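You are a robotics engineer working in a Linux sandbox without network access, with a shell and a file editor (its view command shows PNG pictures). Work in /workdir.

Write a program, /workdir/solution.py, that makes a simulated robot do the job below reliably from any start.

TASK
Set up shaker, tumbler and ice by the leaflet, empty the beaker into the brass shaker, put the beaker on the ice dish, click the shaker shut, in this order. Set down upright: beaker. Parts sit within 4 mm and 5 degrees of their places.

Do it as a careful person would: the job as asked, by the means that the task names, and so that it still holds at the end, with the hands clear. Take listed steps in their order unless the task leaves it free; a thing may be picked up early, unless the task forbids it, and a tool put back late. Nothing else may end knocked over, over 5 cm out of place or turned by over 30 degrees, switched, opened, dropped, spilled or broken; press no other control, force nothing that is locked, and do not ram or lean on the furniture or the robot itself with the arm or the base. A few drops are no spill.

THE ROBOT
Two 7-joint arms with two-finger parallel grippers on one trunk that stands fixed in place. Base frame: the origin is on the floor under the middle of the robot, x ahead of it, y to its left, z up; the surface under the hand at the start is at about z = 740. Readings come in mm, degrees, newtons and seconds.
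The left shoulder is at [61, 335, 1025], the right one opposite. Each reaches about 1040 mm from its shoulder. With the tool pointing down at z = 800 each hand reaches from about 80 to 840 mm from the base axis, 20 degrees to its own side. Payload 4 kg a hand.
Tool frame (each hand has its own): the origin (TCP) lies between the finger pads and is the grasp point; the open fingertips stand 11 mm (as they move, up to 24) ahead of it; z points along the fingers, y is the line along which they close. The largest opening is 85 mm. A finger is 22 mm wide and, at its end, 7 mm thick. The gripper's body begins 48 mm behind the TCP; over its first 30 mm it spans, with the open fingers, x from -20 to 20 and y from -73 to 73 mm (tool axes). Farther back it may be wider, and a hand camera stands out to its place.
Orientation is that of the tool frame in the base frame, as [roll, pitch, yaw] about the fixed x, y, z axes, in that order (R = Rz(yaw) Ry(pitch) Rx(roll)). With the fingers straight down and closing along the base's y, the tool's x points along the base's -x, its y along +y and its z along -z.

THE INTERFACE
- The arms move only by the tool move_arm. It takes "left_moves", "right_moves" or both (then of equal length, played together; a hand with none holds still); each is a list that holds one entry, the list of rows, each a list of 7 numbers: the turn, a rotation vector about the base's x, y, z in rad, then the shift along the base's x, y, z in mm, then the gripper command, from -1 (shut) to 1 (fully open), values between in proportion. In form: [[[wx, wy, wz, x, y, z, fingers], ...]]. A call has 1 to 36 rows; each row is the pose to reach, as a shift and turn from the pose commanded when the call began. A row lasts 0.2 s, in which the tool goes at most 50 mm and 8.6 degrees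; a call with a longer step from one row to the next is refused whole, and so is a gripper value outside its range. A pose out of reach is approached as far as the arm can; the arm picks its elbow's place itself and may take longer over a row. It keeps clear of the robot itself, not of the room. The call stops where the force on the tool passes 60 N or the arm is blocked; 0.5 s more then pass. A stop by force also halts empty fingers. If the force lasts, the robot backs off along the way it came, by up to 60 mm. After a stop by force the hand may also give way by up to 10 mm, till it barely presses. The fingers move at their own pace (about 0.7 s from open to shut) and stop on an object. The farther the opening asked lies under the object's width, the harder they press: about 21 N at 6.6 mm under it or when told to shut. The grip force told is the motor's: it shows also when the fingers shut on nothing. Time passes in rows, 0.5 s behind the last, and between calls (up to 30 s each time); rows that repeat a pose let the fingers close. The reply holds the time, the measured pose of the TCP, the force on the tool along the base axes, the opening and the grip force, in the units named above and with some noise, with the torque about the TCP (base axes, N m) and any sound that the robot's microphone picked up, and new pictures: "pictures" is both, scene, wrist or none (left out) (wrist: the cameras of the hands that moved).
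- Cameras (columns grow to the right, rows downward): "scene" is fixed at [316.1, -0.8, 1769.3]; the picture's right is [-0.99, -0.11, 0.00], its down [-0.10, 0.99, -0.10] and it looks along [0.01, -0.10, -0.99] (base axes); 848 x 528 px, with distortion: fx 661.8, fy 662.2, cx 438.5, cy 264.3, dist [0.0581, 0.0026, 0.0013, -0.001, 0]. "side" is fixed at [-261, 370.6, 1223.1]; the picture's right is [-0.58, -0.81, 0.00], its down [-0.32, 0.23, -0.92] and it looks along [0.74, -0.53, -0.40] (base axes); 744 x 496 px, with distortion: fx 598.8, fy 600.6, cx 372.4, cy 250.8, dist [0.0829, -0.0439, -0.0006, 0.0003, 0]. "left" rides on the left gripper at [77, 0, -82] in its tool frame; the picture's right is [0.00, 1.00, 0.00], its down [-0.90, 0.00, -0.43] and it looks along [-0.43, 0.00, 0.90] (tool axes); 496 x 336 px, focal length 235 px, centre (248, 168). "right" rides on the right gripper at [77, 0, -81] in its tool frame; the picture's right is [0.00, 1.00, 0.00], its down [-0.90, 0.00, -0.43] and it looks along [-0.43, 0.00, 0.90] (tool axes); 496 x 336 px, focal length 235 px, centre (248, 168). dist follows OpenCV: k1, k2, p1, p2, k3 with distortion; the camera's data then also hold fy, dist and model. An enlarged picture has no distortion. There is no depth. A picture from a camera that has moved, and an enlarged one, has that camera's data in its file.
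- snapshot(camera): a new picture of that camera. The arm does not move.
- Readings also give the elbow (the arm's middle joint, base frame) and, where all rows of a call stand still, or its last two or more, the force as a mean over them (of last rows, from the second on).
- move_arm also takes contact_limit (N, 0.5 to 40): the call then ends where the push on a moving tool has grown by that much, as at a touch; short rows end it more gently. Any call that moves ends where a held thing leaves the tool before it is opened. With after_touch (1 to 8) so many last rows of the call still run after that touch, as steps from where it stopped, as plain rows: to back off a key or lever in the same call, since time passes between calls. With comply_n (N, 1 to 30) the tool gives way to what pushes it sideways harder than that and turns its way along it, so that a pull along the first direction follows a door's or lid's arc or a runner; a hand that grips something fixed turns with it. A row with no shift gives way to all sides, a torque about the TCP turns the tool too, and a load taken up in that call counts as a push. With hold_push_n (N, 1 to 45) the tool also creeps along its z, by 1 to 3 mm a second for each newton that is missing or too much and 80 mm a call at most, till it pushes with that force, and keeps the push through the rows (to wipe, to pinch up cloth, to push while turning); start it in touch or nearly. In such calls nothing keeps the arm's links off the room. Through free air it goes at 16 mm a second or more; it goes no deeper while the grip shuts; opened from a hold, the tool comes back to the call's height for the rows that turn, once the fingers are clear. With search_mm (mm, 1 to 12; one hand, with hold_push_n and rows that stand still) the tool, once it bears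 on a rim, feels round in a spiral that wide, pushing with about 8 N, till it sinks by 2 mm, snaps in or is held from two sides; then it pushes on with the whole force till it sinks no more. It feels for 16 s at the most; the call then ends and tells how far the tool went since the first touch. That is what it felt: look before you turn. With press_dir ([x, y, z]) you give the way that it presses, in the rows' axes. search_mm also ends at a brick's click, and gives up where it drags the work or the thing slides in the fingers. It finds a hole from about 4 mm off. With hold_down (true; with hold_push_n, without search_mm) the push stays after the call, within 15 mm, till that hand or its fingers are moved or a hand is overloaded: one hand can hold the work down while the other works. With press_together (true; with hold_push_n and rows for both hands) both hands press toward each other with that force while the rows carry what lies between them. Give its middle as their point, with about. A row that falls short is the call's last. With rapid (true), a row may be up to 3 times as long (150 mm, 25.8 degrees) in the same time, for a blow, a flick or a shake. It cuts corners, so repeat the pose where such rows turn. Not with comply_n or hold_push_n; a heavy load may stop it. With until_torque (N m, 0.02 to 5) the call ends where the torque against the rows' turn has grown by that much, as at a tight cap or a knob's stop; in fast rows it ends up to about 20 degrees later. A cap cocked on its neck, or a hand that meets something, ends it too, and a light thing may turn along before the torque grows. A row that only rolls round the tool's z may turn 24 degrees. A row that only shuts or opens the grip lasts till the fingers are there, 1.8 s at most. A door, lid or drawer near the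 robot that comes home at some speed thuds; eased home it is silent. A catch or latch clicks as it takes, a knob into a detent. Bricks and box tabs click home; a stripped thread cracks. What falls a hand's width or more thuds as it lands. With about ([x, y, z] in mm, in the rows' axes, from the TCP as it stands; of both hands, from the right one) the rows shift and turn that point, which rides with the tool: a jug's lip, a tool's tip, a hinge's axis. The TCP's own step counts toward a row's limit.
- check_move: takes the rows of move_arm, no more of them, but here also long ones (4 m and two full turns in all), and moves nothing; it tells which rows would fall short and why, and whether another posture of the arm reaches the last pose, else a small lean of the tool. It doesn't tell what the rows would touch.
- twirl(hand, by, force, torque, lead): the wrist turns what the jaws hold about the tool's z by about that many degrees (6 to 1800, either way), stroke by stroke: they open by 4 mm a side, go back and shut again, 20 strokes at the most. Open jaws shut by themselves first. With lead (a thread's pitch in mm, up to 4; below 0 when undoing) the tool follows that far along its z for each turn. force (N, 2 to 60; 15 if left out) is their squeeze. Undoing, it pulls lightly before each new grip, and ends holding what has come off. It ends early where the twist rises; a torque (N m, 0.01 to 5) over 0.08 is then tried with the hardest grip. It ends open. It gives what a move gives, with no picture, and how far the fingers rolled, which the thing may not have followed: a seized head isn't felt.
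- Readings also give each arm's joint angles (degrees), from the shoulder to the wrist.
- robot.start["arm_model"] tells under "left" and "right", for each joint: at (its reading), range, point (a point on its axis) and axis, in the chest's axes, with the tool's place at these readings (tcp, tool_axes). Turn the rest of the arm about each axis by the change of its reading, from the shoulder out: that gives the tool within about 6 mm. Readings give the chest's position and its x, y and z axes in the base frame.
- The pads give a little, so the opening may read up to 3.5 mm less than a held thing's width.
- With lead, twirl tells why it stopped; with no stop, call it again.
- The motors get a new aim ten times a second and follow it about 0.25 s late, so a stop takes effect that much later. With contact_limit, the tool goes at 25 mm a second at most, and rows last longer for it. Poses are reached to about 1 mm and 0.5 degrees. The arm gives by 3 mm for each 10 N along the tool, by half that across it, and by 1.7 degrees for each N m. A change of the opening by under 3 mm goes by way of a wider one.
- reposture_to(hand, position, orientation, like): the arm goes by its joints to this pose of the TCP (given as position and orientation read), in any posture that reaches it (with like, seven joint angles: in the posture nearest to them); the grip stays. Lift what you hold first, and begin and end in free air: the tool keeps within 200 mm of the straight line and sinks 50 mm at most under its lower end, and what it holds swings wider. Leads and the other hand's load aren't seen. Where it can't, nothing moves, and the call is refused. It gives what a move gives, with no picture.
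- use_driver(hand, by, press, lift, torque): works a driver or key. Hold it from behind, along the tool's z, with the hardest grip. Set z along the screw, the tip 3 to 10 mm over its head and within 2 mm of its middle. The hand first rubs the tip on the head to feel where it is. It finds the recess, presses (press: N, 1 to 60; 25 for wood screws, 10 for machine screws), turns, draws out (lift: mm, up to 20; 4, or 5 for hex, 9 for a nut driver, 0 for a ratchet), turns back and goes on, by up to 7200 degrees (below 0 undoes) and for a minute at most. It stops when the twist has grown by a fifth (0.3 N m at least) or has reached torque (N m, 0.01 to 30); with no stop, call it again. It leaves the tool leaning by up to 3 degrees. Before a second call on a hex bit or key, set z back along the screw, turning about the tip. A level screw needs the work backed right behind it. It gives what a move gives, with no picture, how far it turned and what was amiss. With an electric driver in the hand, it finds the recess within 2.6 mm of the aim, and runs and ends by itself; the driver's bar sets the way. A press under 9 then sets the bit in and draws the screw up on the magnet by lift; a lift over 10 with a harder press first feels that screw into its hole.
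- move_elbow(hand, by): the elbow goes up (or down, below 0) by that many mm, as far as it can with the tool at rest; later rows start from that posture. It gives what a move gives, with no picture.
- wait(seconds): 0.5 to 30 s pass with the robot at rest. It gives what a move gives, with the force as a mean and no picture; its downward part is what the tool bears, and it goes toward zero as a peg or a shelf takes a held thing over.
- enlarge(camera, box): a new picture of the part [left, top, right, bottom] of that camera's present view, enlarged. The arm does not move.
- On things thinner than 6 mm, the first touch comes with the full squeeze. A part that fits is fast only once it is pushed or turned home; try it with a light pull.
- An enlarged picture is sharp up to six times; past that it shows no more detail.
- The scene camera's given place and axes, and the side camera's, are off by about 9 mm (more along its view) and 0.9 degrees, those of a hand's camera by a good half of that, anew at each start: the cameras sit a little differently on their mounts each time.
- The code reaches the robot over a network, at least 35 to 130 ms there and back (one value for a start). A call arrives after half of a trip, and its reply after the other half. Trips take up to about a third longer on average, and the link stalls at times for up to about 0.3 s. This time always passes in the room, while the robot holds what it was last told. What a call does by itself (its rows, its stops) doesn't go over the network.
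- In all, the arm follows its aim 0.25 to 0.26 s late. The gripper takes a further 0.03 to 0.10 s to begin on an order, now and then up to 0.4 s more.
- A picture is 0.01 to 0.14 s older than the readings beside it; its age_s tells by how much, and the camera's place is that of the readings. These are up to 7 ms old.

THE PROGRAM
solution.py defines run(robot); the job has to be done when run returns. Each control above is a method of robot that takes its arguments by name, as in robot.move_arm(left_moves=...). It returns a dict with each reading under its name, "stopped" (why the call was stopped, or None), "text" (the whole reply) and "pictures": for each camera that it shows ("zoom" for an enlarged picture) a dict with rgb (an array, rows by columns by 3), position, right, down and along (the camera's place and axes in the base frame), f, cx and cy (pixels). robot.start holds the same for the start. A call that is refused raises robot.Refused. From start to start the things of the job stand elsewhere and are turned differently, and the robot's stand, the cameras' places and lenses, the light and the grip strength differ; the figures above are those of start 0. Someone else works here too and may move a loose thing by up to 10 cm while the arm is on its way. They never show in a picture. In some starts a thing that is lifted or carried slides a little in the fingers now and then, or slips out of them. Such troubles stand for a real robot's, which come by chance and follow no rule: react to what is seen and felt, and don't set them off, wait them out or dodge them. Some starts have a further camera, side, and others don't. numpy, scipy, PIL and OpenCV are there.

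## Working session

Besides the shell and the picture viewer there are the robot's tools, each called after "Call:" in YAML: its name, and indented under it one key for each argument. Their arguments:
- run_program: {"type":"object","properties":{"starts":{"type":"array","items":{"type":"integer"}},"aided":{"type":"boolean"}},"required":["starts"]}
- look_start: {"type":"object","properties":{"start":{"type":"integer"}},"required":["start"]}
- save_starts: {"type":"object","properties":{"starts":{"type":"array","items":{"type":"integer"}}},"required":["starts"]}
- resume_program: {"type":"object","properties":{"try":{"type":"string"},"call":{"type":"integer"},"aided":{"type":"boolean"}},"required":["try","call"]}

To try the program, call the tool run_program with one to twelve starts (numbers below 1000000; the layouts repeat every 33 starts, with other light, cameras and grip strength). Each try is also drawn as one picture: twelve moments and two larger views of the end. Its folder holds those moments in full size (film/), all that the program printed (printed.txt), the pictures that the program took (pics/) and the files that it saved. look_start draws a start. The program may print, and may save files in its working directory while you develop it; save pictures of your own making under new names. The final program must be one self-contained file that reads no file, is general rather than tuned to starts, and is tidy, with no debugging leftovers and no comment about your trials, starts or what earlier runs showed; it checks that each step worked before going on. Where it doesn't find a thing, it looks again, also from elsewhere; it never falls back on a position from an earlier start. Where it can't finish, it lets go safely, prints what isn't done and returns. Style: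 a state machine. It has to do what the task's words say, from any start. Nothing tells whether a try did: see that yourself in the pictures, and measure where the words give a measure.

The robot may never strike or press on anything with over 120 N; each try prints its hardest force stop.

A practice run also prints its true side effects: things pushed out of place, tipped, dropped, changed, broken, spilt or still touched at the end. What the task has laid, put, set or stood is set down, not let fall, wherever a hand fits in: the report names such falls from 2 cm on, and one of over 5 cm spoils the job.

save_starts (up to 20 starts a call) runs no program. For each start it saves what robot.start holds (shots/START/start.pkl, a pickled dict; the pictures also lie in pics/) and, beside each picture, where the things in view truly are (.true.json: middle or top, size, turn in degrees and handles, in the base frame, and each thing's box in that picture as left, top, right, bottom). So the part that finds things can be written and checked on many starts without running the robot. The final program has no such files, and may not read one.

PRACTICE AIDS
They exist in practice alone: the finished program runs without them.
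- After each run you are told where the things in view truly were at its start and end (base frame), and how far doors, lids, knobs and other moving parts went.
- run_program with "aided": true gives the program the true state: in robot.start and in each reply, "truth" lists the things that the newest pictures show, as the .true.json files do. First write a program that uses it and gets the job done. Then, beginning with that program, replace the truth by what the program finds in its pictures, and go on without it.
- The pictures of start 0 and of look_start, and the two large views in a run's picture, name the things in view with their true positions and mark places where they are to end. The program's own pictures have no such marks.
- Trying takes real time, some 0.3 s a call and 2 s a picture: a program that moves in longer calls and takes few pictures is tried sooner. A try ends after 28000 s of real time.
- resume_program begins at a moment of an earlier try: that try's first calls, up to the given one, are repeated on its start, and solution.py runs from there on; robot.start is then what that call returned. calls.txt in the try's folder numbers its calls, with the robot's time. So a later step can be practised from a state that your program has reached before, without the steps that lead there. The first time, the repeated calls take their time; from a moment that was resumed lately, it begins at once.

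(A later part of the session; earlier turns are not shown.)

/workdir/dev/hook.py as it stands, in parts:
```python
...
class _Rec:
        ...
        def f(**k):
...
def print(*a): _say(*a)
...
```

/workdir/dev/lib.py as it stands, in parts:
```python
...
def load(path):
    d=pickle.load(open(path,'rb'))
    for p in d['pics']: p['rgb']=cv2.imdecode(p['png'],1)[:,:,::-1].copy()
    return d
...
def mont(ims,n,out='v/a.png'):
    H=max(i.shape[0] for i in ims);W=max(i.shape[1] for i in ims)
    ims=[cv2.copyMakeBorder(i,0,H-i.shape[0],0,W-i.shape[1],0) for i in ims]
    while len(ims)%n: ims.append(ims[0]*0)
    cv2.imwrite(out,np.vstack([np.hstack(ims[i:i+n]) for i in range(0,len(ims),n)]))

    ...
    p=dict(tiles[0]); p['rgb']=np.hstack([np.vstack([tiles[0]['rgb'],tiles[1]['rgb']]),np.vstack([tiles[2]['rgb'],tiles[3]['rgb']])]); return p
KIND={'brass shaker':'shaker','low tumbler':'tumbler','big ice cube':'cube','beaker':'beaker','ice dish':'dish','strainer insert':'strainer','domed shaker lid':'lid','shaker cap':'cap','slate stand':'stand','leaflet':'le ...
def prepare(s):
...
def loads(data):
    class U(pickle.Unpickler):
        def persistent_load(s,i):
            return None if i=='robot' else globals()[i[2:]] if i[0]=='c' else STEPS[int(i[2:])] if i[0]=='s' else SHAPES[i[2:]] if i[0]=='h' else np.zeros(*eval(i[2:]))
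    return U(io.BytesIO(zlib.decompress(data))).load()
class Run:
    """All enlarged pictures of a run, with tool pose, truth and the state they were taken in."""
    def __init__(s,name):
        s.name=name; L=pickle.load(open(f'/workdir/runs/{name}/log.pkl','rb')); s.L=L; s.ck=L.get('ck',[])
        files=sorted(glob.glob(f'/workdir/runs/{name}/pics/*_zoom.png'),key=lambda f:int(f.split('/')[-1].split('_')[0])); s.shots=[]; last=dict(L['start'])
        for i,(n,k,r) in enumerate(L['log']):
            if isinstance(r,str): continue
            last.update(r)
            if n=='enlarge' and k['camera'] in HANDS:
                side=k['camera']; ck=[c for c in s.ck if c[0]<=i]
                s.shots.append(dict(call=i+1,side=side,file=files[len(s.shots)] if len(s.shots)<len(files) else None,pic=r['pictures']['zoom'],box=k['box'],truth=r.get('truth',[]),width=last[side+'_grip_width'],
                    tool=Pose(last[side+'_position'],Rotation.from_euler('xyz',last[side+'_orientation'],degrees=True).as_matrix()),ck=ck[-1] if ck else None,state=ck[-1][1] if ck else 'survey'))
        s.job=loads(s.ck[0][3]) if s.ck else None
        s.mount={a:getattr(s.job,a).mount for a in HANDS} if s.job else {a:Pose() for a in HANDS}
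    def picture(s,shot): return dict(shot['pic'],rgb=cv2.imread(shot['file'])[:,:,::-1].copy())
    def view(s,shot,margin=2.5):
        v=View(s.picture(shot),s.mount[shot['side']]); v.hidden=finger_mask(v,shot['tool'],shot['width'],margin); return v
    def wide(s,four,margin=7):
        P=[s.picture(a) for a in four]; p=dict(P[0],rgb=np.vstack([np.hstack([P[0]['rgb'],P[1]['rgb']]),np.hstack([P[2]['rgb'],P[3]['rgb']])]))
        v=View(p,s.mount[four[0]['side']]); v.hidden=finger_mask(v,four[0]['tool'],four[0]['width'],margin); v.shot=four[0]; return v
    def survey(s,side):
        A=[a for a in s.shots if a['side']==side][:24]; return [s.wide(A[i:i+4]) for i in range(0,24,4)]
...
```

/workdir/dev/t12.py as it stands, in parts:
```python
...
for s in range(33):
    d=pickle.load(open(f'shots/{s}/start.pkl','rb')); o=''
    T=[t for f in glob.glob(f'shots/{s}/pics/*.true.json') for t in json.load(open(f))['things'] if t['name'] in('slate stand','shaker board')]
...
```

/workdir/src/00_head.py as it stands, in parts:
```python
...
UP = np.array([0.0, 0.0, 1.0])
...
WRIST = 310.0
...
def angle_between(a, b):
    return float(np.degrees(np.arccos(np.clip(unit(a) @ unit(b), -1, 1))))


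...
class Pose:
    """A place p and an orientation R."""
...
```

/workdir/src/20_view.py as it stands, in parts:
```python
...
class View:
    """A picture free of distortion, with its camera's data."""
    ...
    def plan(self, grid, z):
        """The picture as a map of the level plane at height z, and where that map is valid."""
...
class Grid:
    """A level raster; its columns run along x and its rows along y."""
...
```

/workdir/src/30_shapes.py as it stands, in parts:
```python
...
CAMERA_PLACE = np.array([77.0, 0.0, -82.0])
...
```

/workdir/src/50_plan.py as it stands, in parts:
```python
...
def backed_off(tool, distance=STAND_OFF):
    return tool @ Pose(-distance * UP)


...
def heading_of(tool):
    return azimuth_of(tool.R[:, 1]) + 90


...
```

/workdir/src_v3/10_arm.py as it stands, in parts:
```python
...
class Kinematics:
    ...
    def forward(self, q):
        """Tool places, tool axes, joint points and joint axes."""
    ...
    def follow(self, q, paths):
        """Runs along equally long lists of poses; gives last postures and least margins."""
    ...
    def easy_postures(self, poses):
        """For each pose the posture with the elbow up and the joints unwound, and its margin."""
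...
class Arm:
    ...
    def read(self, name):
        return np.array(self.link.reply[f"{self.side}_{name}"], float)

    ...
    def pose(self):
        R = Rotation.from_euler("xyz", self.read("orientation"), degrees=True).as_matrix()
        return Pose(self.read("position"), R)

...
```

```bash
cd /workdir && ls shots | tr '\n' ' '; ls shots/1 shots/1/pics 2>/dev/null; cat > dev/u16.py <<'E'
from lib import *
import json
ims=[]
for s in (0,1,2,7,13,20,22,26,29,30,31,32):
    d=pickle.load(open(f'shots/{s}/start.pkl','rb')); p=d['pictures']['scene']; im=p['rgb'][:,:,::-1].copy()
    im=cv2.resize(im,(600,374)); cv2.putText(im,str(s),(5,25),0,0.8,(0,0,255),2); ims.append(im)
mont(ims,3)
E
python3 dev/u16.py
```

```text
0 1 10 11 12 13 14 15 16 17 18 19 2 20 21 22 23 24 25 26 27 28 29 3 30 31 32 4 5 6 7 8 9 shots/1:
pics
start.pkl

shots/1/pics:
000_left.json
000_left.png
000_left.true.json
000_right.json
000_right.png
000_right.true.json
000_scene.json
000_scene.png
000_scene.true.json
000_side.json
000_side.png
000_side.true.json
```

View /workdir/v/a.png

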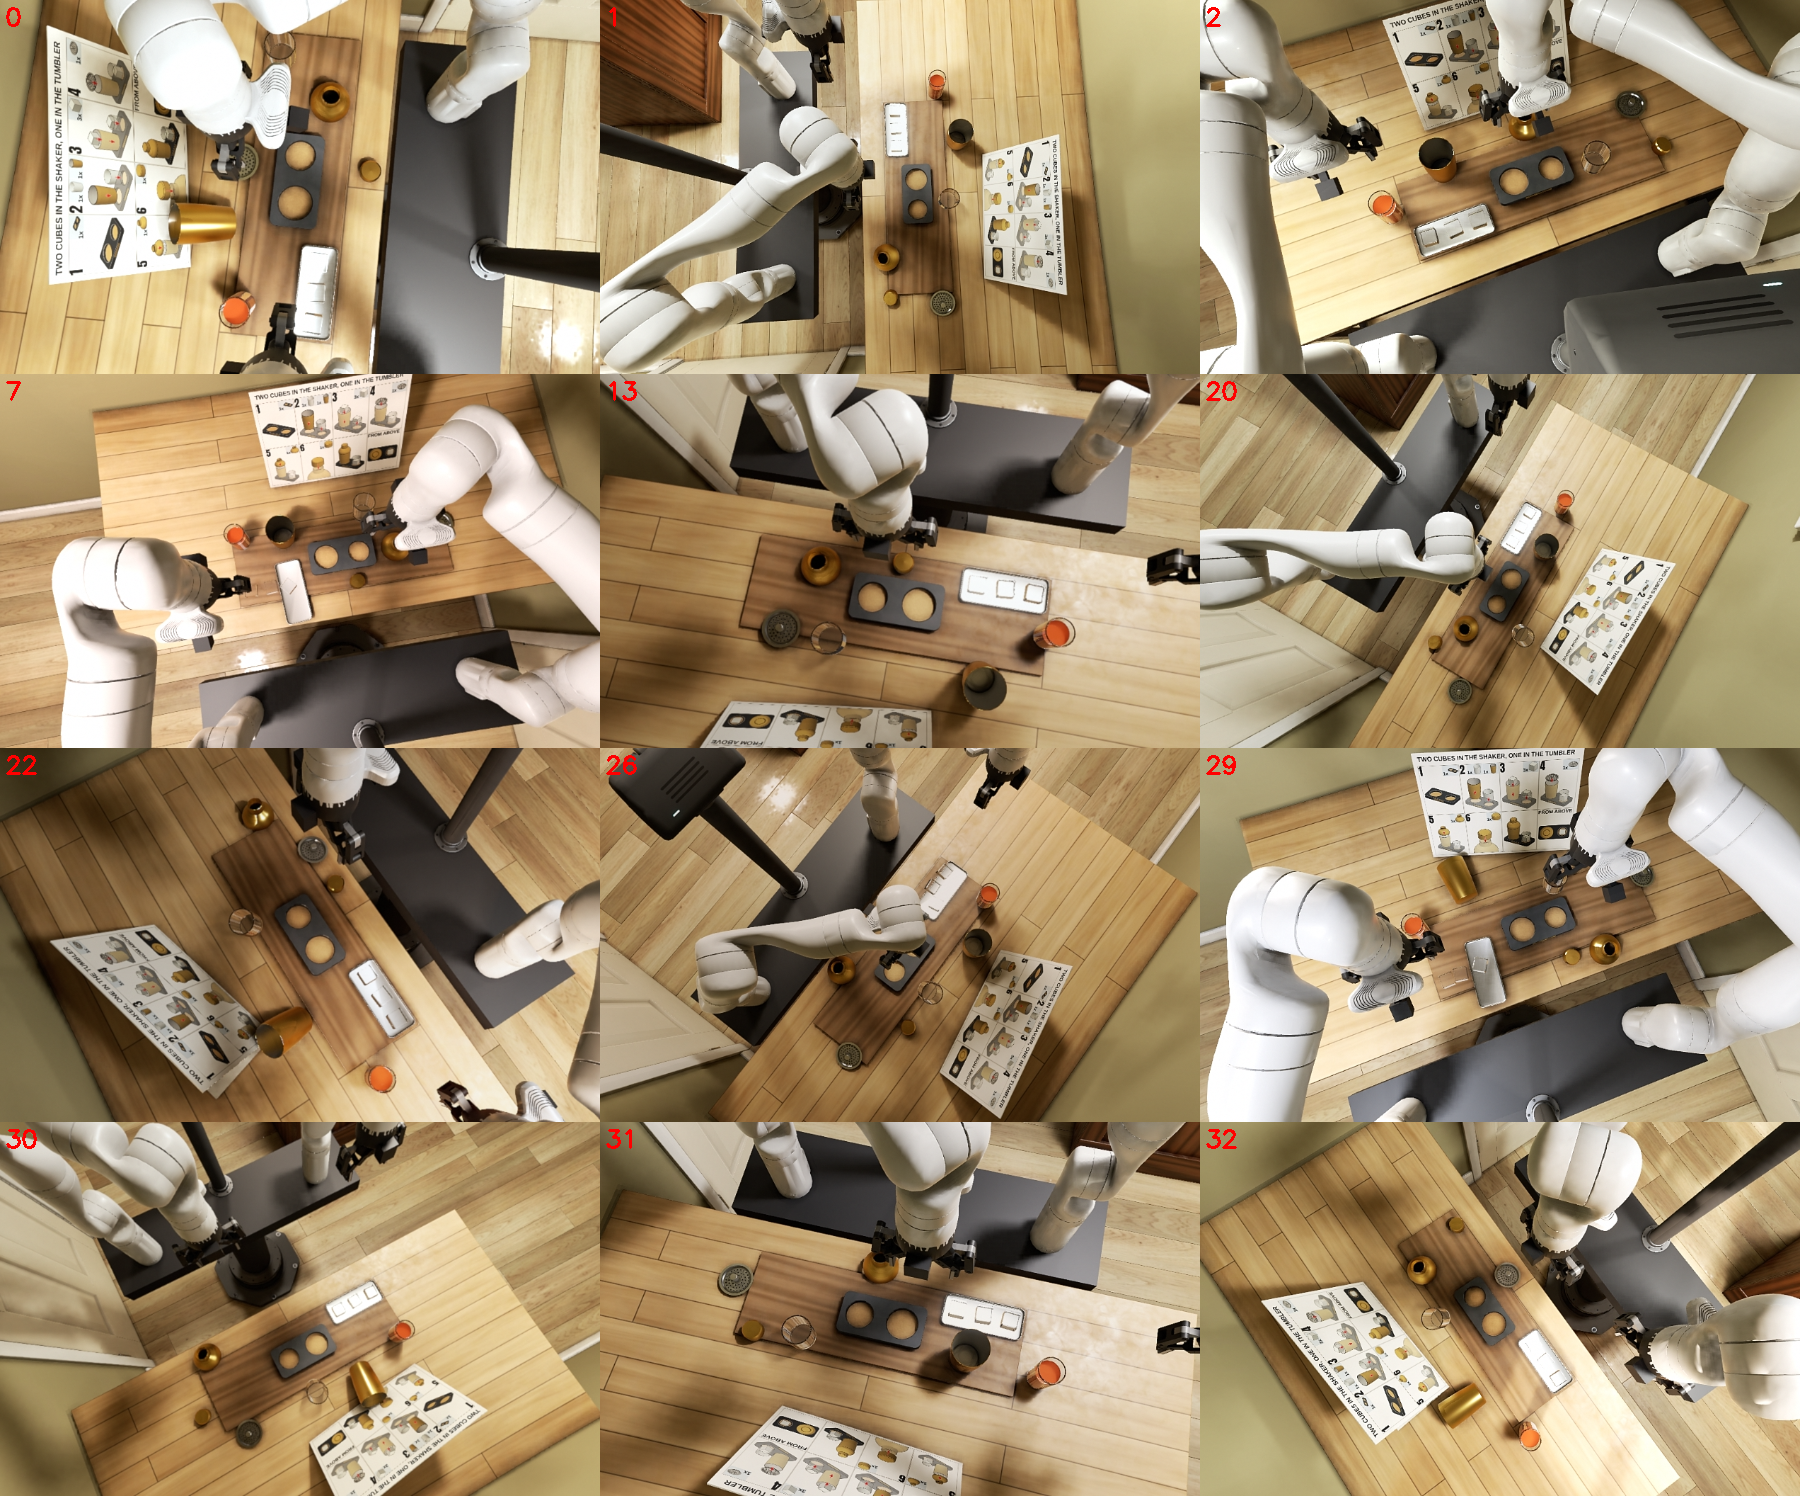

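```bash
cd /workdir && cat > dev/u17.py <<'E'
from lib import *
import json
ims=[]
for s in (20,22,26,30,32,7):
    d=pickle.load(open(f'shots/{s}/start.pkl','rb')); p=d['pictures']['scene']; T=json.load(open(f'shots/{s}/pics/000_scene.true.json'))
    T=T if isinstance(T,list) else list(T.values())[0]
    st=[t for t in T if t['name'] in('slate stand','shaker board')][0]['centre']
    J=json.load(open(f'shots/{s}/pics/000_scene.json'))
    K=np.array([[p['f'],0,p['cx']],[0,p.get('fy',p['f']),p['cy']],[0,0,1]]); q=dict(p,rgb=cv2.undistort(p['rgb'],K,np.array(p['dist'],float)))
    v=View(q)
    for z in (740,0):
        g=Grid([st[0]-1100,st[1]-1000],[st[0]+700,st[1]+1000],6); im,ok=v.plan(g,z); im=(im*ok[...,None])[:,:,::-1].copy()
        for y in (-800,-700,0): cv2.line(im,(0,int((y+1000)/6)),(400,int((y+1000)/6)),(0,255,0),1)
        for x in (0,500,600): cv2.line(im,(int((x+1100)/6),0),(int((x+1100)/6),400),(0,255,0),1)
        cv2.putText(im,f'{s} z{z}',(5,325),0,0.6,(0,0,255),2); ims.append(im)
mont(ims,6)
E
python3 dev/u17.py
```

```text
Traceback (most recent call last):
  File "/workdir/dev/u17.py", line 7, in <module>
    st=[t for t in T if t['name'] in('slate stand','shaker board')][0]['centre']
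                   ^
TypeError: 'float' object is not iterable
```

View /workdir/v/a.png

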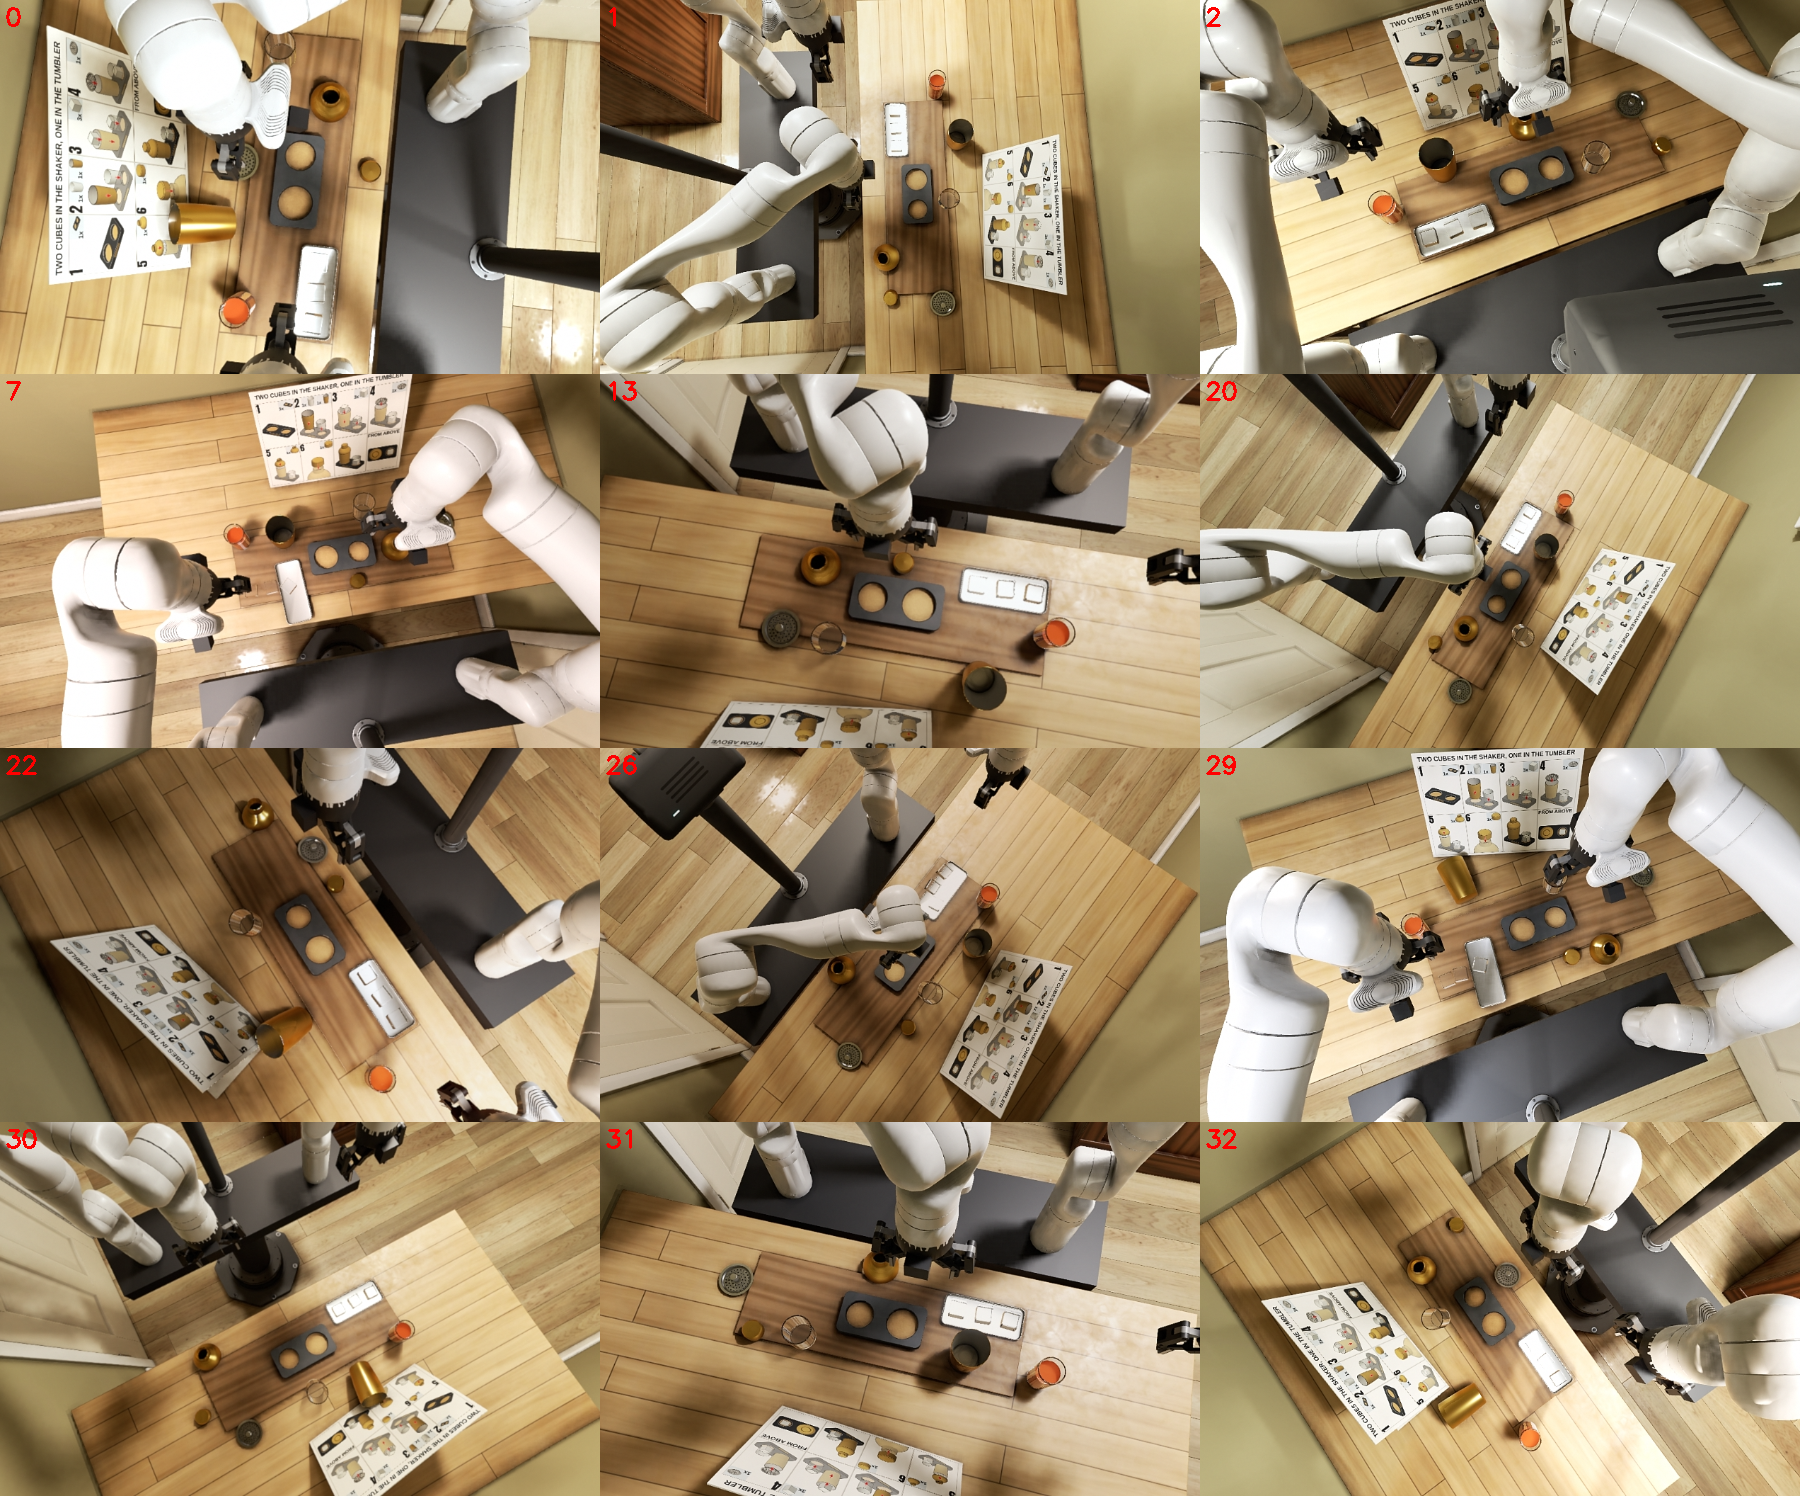

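```bash
cd /workdir && sed -i 's/T=T if isinstance(T,list) else list(T.values())\[0\]/T=[v for v in T.values() if isinstance(v,list) and v and isinstance(v[0],dict)][0]/' dev/u17.py && python3 dev/u17.py && echo ok
```

```text
Traceback (most recent call last):
  File "/workdir/dev/u17.py", line 7, in <module>
    st=[t for t in T if t['name'] in('slate stand','shaker board')][0]['centre']
       ~~~~~~~~~~~~~~~~~~~~~~~~~~~~~~~~~~~~~~~~~~~~~~~~~~~~~~~~~~~~^^^
IndexError: list index out of range
```

```bash
cd /workdir && head -c 600 shots/20/pics/000_scene.true.json; python3 - <<'E'
s=open('/workdir/dev/u17.py').read()
s=s.replace("st=[t for t in T if t['name'] in('slate stand','shaker board')][0]['centre']","st={20:None}.get(-1) or STAND(s)")
s=s.replace("ims=[]\n","ims=[]\ndef STAND(s):\n    for f in glob.glob(f'shots/{s}/pics/*.true.json'):\n        for v in json.load(open(f)).values():\n            for t in v if isinstance(v,list) else ():\n                if isinstance(t,dict) and t.get('name') in('slate stand','shaker board'): return t.get('centre') or t.get('middle')\n    return load(f'data/s{s}.pkl')['stand0'][0]\n",1)
open('/workdir/dev/u17.py','w').write(s)
E
python3 dev/u17.py && echo ok
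```

```text
{"time_s": 0.0, "things": [{"name": "brass shaker", "centre": [565.0, 25.0, 809.0], "size": [82.0, 82.0, 118.0], "yaw": -13.0, "tilt": 0, "foot_top_z": [750.0, 868.0], "box": [471, 225, 508, 263]}, {"name": "low tumbler", "centre": [647.0, -269.0, 781.0], "size": [66.0, 66.0, 72.0], "yaw": 103.0, "tilt": 13, "foot_top_z": [738.0, 825.0], "box": [441, 353, 473, 386]}, {"name": "big ice cube", "centre": [455.0, 120.0, 772.0], "size": [37.0, 37.0, 37.0], "yaw": -3.0, "tilt": 0, "foot_top_z": [754.0, 791.0], "box": [457, 185, 477, 206]}, {"name": "big ice cube", "centre": [455.0, 58.0, 772.0], "siTraceback (most recent call last):
  File "/workdir/dev/u17.py", line 13, in <module>
    st={20:None}.get(-1) or STAND(s)
                            ~~~~~^^^
  File "/workdir/dev/u17.py", line 9, in STAND
    return load(f'data/s{s}.pkl')['stand0'][0]
           ~~~~^^^^^^^^^^^^^^^^^^
  File "/workdir/dev/lib.py", line 5, in load
    d=pickle.load(open(path,'rb'))
                  ~~~~^^^^^^^^^^^
FileNotFoundError: [Errno 2] No such file or directory: 'data/s22.pkl'
```

```bash
cd /workdir && python3 - <<'E'
s=open('/workdir/dev/u17.py').read()
s=s.replace("return load(f'data/s{s}.pkl')['stand0'][0]","return loads(pickle.load(open([f for f in sorted(glob.glob('runs/0[23]*/log.pkl')) if int(f.split('start')[1].split('/')[0])%33==s][-1],'rb'))['ck'][0][3]).scene['stand'].pose.p")
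open('/workdir/dev/u17.py','w').write(s)
E
python3 dev/u17.py && echo ok
```

```text
ok
```

View /workdir/v/a.png

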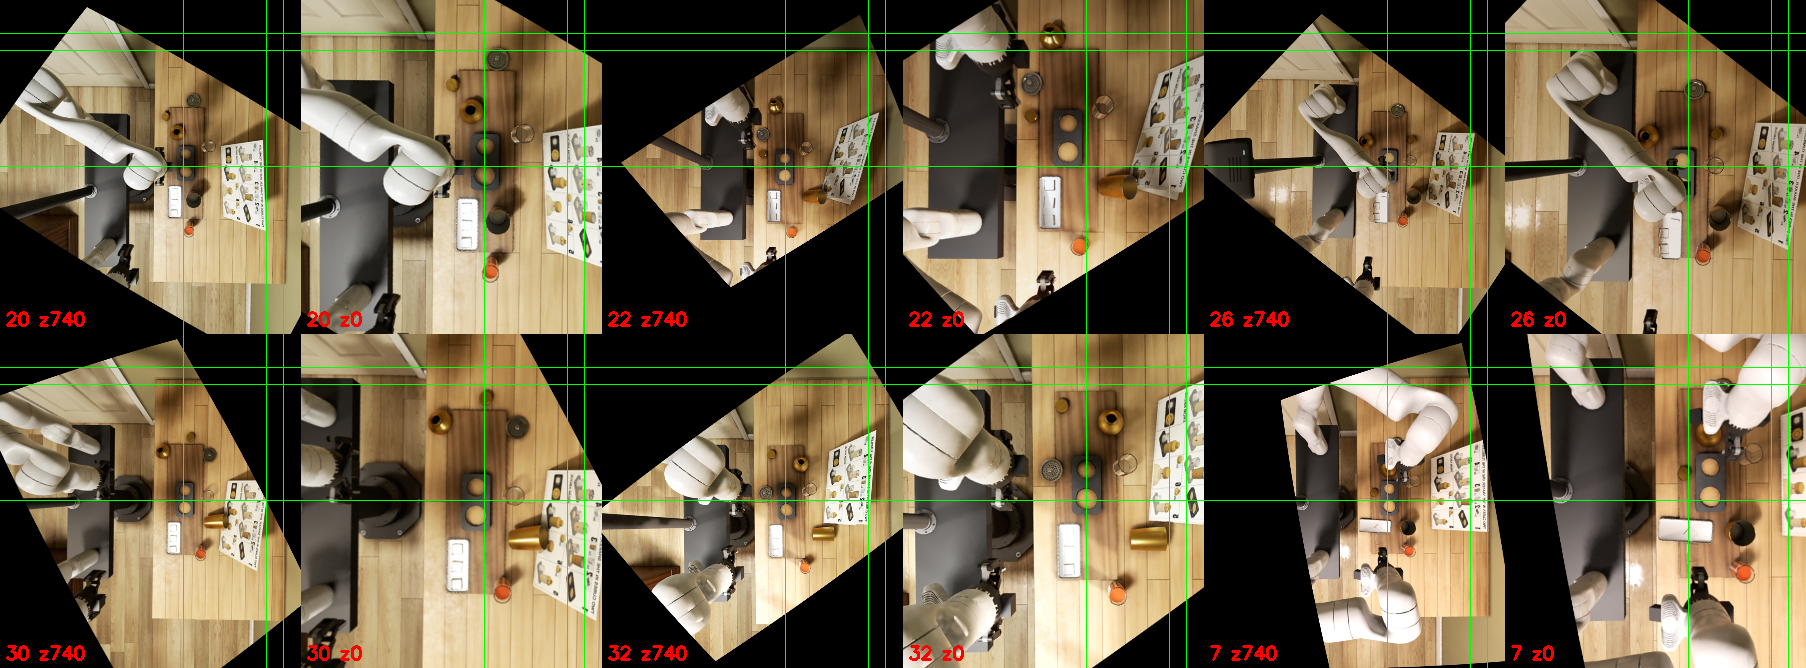

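```bash
cd /workdir && cat > dev/u18.py <<'E'
from lib import *
import sys
def pose_of(r,side): return Pose(r[side+'_position'],Rotation.from_euler('xyz',r[side+'_orientation'],degrees=True).as_matrix())
def moves(name,side):
    L=pickle.load(open(f'/workdir/runs/{name}/log.pkl','rb')); j=loads(L['ck'][0][3]); K=getattr(j,side).arm.kinematics; last=dict(L['start'])
    for i,(n,k,r) in enumerate(L['log']):
        if not isinstance(r,dict): continue
        if n=='move_arm' and side+'_moves' in k and side+'_position' in last and not r.get('stopped') or n=='move_arm' and 'blocked' in (r.get('stopped') or ''):
            if side+'_moves' in k:
                a=pose_of(last,side); way=[Pose(a.p+row[3:6],Rotation.from_rotvec(row[:3]).as_matrix()@a.R) for row in k[side+'_moves'][0]]
                if r.get('stopped'): way=way[:11]
                st=[c[1] for c in L['ck'] if c[0]<=i]
                yield i+1,K,np.array(last[side+'_joint angles'],float),way,np.array(r[side+'_joint angles'],float),np.array(r[side+'_elbow']),j.scene['stand'].pose.p,st[-1] if st else 'survey'
        last.update(r)
if __name__=='__main__':
  for name in sys.argv[1:]:
    for c,K,q0,way,q1,el,st,state in moves(name,'right'):
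        if st[1]-el[1]>540:
            q,m=K.follow(q0[None],[way]); e=K.forward(q)[2][0]; qe=K.easy_postures([way[-1]])[0]; ee=K.forward(qe)[2][0]; e0=K.forward(q0[None])[2][0][3]; e1=K.forward(q1[None])[2][0][3]
            print(name,c,state,'from',round(st[1]-e0[1]),'true',round(st[1]-el[1]),round(st[1]-e1[1]),'follow',round(st[1]-e[3][1]),'easy',round(st[1]-ee[3][1]),'wrist',backed_off(way[-1],WRIST).p.round(),'lean',round(angle_between(way[-1].axis,-UP)),'head',round(heading_of(way[-1])),q1.round(),qe[0].round())
E
python3 dev/u18.py $(ls runs | grep -E '^03[1-8]|^028|^027') 2>&1 | cut -c1-230
```

```text
027_start91 293 look_again from 319 true 567 571 follow 488 easy 417 wrist [ 403. -672. 1228.] lean 30 head 59 [-84.  60. -85.  88.  33.  70.  62.] [-62.  34. -28.  89. -17.  65. 105.]
028_start82 290 look_again from 435 true 618 617 follow 517 easy 426 wrist [ 306. -696. 1190.] lean 30 head 49 [ -96.   79. -105.  100.   56.   80.   42.] [-76.  32. -29. 101. -17.  56. 110.]
032_start138 277 approach from 509 true 549 549 follow 438 easy 327 wrist [ 444. -448. 1153.] lean 0 head 0 [-60.  53. -72. 110.  57.  65. -37.] [-18.  29.  -2. 112.   1.  40.  16.]
032_start138 279 grasp from 549 true 553 553 follow 525 easy 329 wrist [ 445. -447. 1143.] lean 0 head 0 [-59.  54. -71. 110.  58.  63. -37.] [-18.  30.  -2. 112.   1.  38.  16.]
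032_start138 280 grasp from 553 true 561 561 follow 515 easy 344 wrist [ 446. -449. 1085.] lean 0 head 0 [-56.  59. -65. 113.  66.  57. -42.] [-19.  37.  -2. 114.   1.  29.  16.]
032_start138 281 grasp from 561 true 558 561 follow 536 easy 345 wrist [ 444. -449. 1084.] lean 0 head 0 [-56.  59. -65. 113.  66.  57. -42.] [-19.  37.  -2. 115.   1.  28.  16.]
032_start138 282 grasp from 561 true 556 557 follow 532 easy 339 wrist [ 444. -449. 1109.] lean 0 head 0 [-58.  56. -68. 112.  62.  60. -40.] [-19.  34.  -2. 114.   1.  32.  16.]
032_start139 115 release from 501 true 541 544 follow 497 easy 439 wrist [ 557. -297. 1024.] lean 61 head 105 [-33.  82. -78.  94.  22.  45.  78.] [-20.  60. -40.  95. -35.  50. 125.]
032_start154 364 finish from 519 true 577 577 follow 505 easy 444 wrist [ 375. -614. 1354.] lean 0 head -42 [-85.  32. -71.  86.  30.  84. -29.] [-42.  16.   1.  87.  -0.  76.   1.]
033_start159 289 look_again from 310 true 605 606 follow 542 easy 487 wrist [ 433. -674. 1191.] lean 30 head 58 [-78.  57. -72.  87.  27.  63.  69.] [-59.  39. -27.  87. -16.  60. 104.]
033_start159 464 look_again from 287 true 547 542 follow 474 easy 414 wrist [ 521. -509. 1226.] lean 30 head 83 [-57.  52. -72.  86.  21.  67.  73.] [-38.  35. -28.  87. -16.  66. 104.]
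034_start159 379 carry from 335 true 601 600 follow 539 easy 510 wrist [ 555. -507. 1007.] lean 54 head 90 [-54.  84. -75.  88.  27.  55.  82.] [-41.  63. -38.  89. -22.  54. 122.]
034_start159 381 let_down from 600 true 601 602 follow 557 easy 519 wrist [ 557. -507.  975.] lean 55 head 90 [-53.  87. -74.  87.  28.  55.  85.] [-41.  67. -39.  88. -21.  53. 123.]
034_start159 382 let_down from 602 true 601 602 follow 569 easy 521 wrist [ 557. -507.  966.] lean 55 head 90 [-53.  88. -73.  87.  28.  54.  86.] [-41.  68. -39.  88. -20.  52. 123.]
034_start159 384 release from 602 true 600 602 follow 594 easy 523 wrist [ 556. -507.  959.] lean 55 head 90 [-53.  88. -73.  87.  28.  53.  85.] [-41.  69. -39.  88. -20.  51. 123.]
034_start159 385 release from 602 true 619 618 follow 566 easy 535 wrist [ 556. -564.  999.] lean 55 head 90 [-58.  85. -75.  83.  25.  62.  88.] [-45.  65. -38.  84. -19.  61. 123.]
034_start159 417 look_again from 291 true 570 570 follow 497 easy 423 wrist [ 513. -516. 1198.] lean 30 head 80 [-60.  58. -77.  90.  30.  64.  66.] [-40.  37. -28.  91. -16.  60. 105.]
034_start159 435 look_again from 308 true 594 592 follow 512 easy 423 wrist [ 516. -515. 1197.] lean 30 head 80 [-61.  64. -85.  90.  39.  68.  58.] [-39.  37. -28.  90. -16.  60. 104.]
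034_start159 453 look_again from 319 true 598 599 follow 523 easy 425 wrist [ 511. -518. 1196.] lean 31 head 80 [-60.  67. -89.  90.  42.  70.  56.] [-40.  37. -28.  91. -16.  60. 105.]
034_start159 471 look_again from 334 true 602 603 follow 523 easy 421 wrist [ 516. -514. 1197.] lean 30 head 80 [-60.  69. -91.  89.  45.  72.  54.] [-39.  37. -28.  90. -16.  60. 104.]
034_start159 489 look_again from 346 true 605 606 follow 527 easy 422 wrist [ 513. -515. 1198.] lean 30 head 80 [-60.  70. -93.  90.  46.  74.  52.] [-40.  37. -28.  91. -16.  60. 105.]
035_start159 371 approach from 493 true 578 579 follow 547 easy 519 wrist [ 556. -520.  993.] lean 55 head 90 [-51.  75. -59.  87.   6.  52. 102.] [-42.  65. -38.  87. -21.  55. 123.]
035_start159 373 grasp from 579 true 574 571 follow 559 easy 515 wrist [ 558. -506.  985.] lean 55 head 90 [-49.  76. -59.  87.   6.  51. 101.] [-41.  66. -39.  88. -21.  53. 123.]
035_start159 374 grasp from 571 true 555 555 follow 541 easy 502 wrist [ 560. -457.  954.] lean 55 head 90 [-45.  79. -58.  90.   6.  43. 100.] [-37.  70. -40.  90. -21.  45. 122.]
035_start159 375 grasp from 555 true 554 555 follow 548 easy 503 wrist [ 558. -457.  955.] lean 55 head 90 [-45.  79. -58.  90.   6.  43. 101.] [-37.  70. -40.  91. -21.  45. 122.]
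035_start159 376 grasp from 555 true 554 553 follow 547 easy 496 wrist [ 558. -458.  980.] lean 55 head 90 [-45.  76. -59.  91.   5.  44.  99.] [-37.  66. -40.  91. -23.  47. 122.]
038_start133 293 survey from 301 true 657 658 follow 676 easy 619 wrist [ 338. -571. 1015.] lean 61 head 68 [-83.  72. -78. 131.  53.  21.  40.] [-76.  62. -53. 121. -27.  33. 130.]
038_start133 294 recover from 658 true 650 653 follow 630 easy 525 wrist [ 305. -516. 1095.] lean 52 head 60 [-85.  70. -85. 130.  47.  26.  40.] [-73.  41. -51. 131. -48.  28. 136.]
038_start133 296 carry from 653 true 552 553 follow 427 easy 359 wrist [ 399. -587. 1353.] lean 0 head 60 [-83.  45. -92.  86.  45.  94.  55.] [-49.  18. -16.  87.   5.  76.  93.]
038_start133 319 look_again from 298 true 549 549 follow 305 easy 408 wrist [ 372. -558. 1227.] lean 30 head 79 [ 92. -44.  99. 110.  15.  62.  81.] [-62.  23. -34. 108. -18.  62. 117.]
```

```bash
cd /workdir && cat > dev/u19.py <<'E'
from u18 import *
A=[];X=[]
for name in sys.argv[1:]:
    for c,K,q0,way,q1,el,st,state in moves(name,'right'):
        half=way[:len(way)//2+1]; half=half+half[-1:]*(len(way)-len(half))
        q,m=K.follow(np.array([q0,q0]),[way[::-3][::-1],half[::-3][::-1]]); e=K.forward(q)[2][:,3,1].min(); e0=K.forward(q0[None])[2][0][3][1]
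        A.append((st[1]-e0,st[1]-e,st[1]-el[1],len(way),(e0-el[1])/len(way)))
        X.append(max(max(p(CAMERA_PLACE)[0],backed_off(p,WRIST).p[0]) for p in way)-st[0])
A=np.array(A); print(len(A),'max x',max(X),'max rate',np.sort(A[:,4])[-8:])
for t in (400,430,450,470,500):
    k=np.maximum(A[:,0],A[:,1])<t; print(t,'chunked',(~k&(A[:,3]>4)).sum(),'of',(A[:,3]>4).sum(),'worst unchunked',np.sort(A[k,2])[-5:])
E
cd dev && python3 u19.py $(ls ../runs | grep -E '^03[2-8]|^028|^027') 2>&1 | cut -c1-230
```

```text
4095 max x 315.9756386333481 max rate [31.33 32.09 32.36 33.6  39.74 40.84 41.31 55.33]
400 chunked 240 of 2022 worst unchunked [511.68 512.05 516.85 524.24 549.42]
430 chunked 175 of 2022 worst unchunked [512.05 516.85 521.83 524.24 549.42]
450 chunked 130 of 2022 worst unchunked [512.05 516.85 521.83 524.24 549.42]
470 chunked 102 of 2022 worst unchunked [521.83 524.24 524.54 530.8  549.42]
500 chunked 64 of 2022 worst unchunked [529.14 530.8  533.84 535.99 549.42]
```

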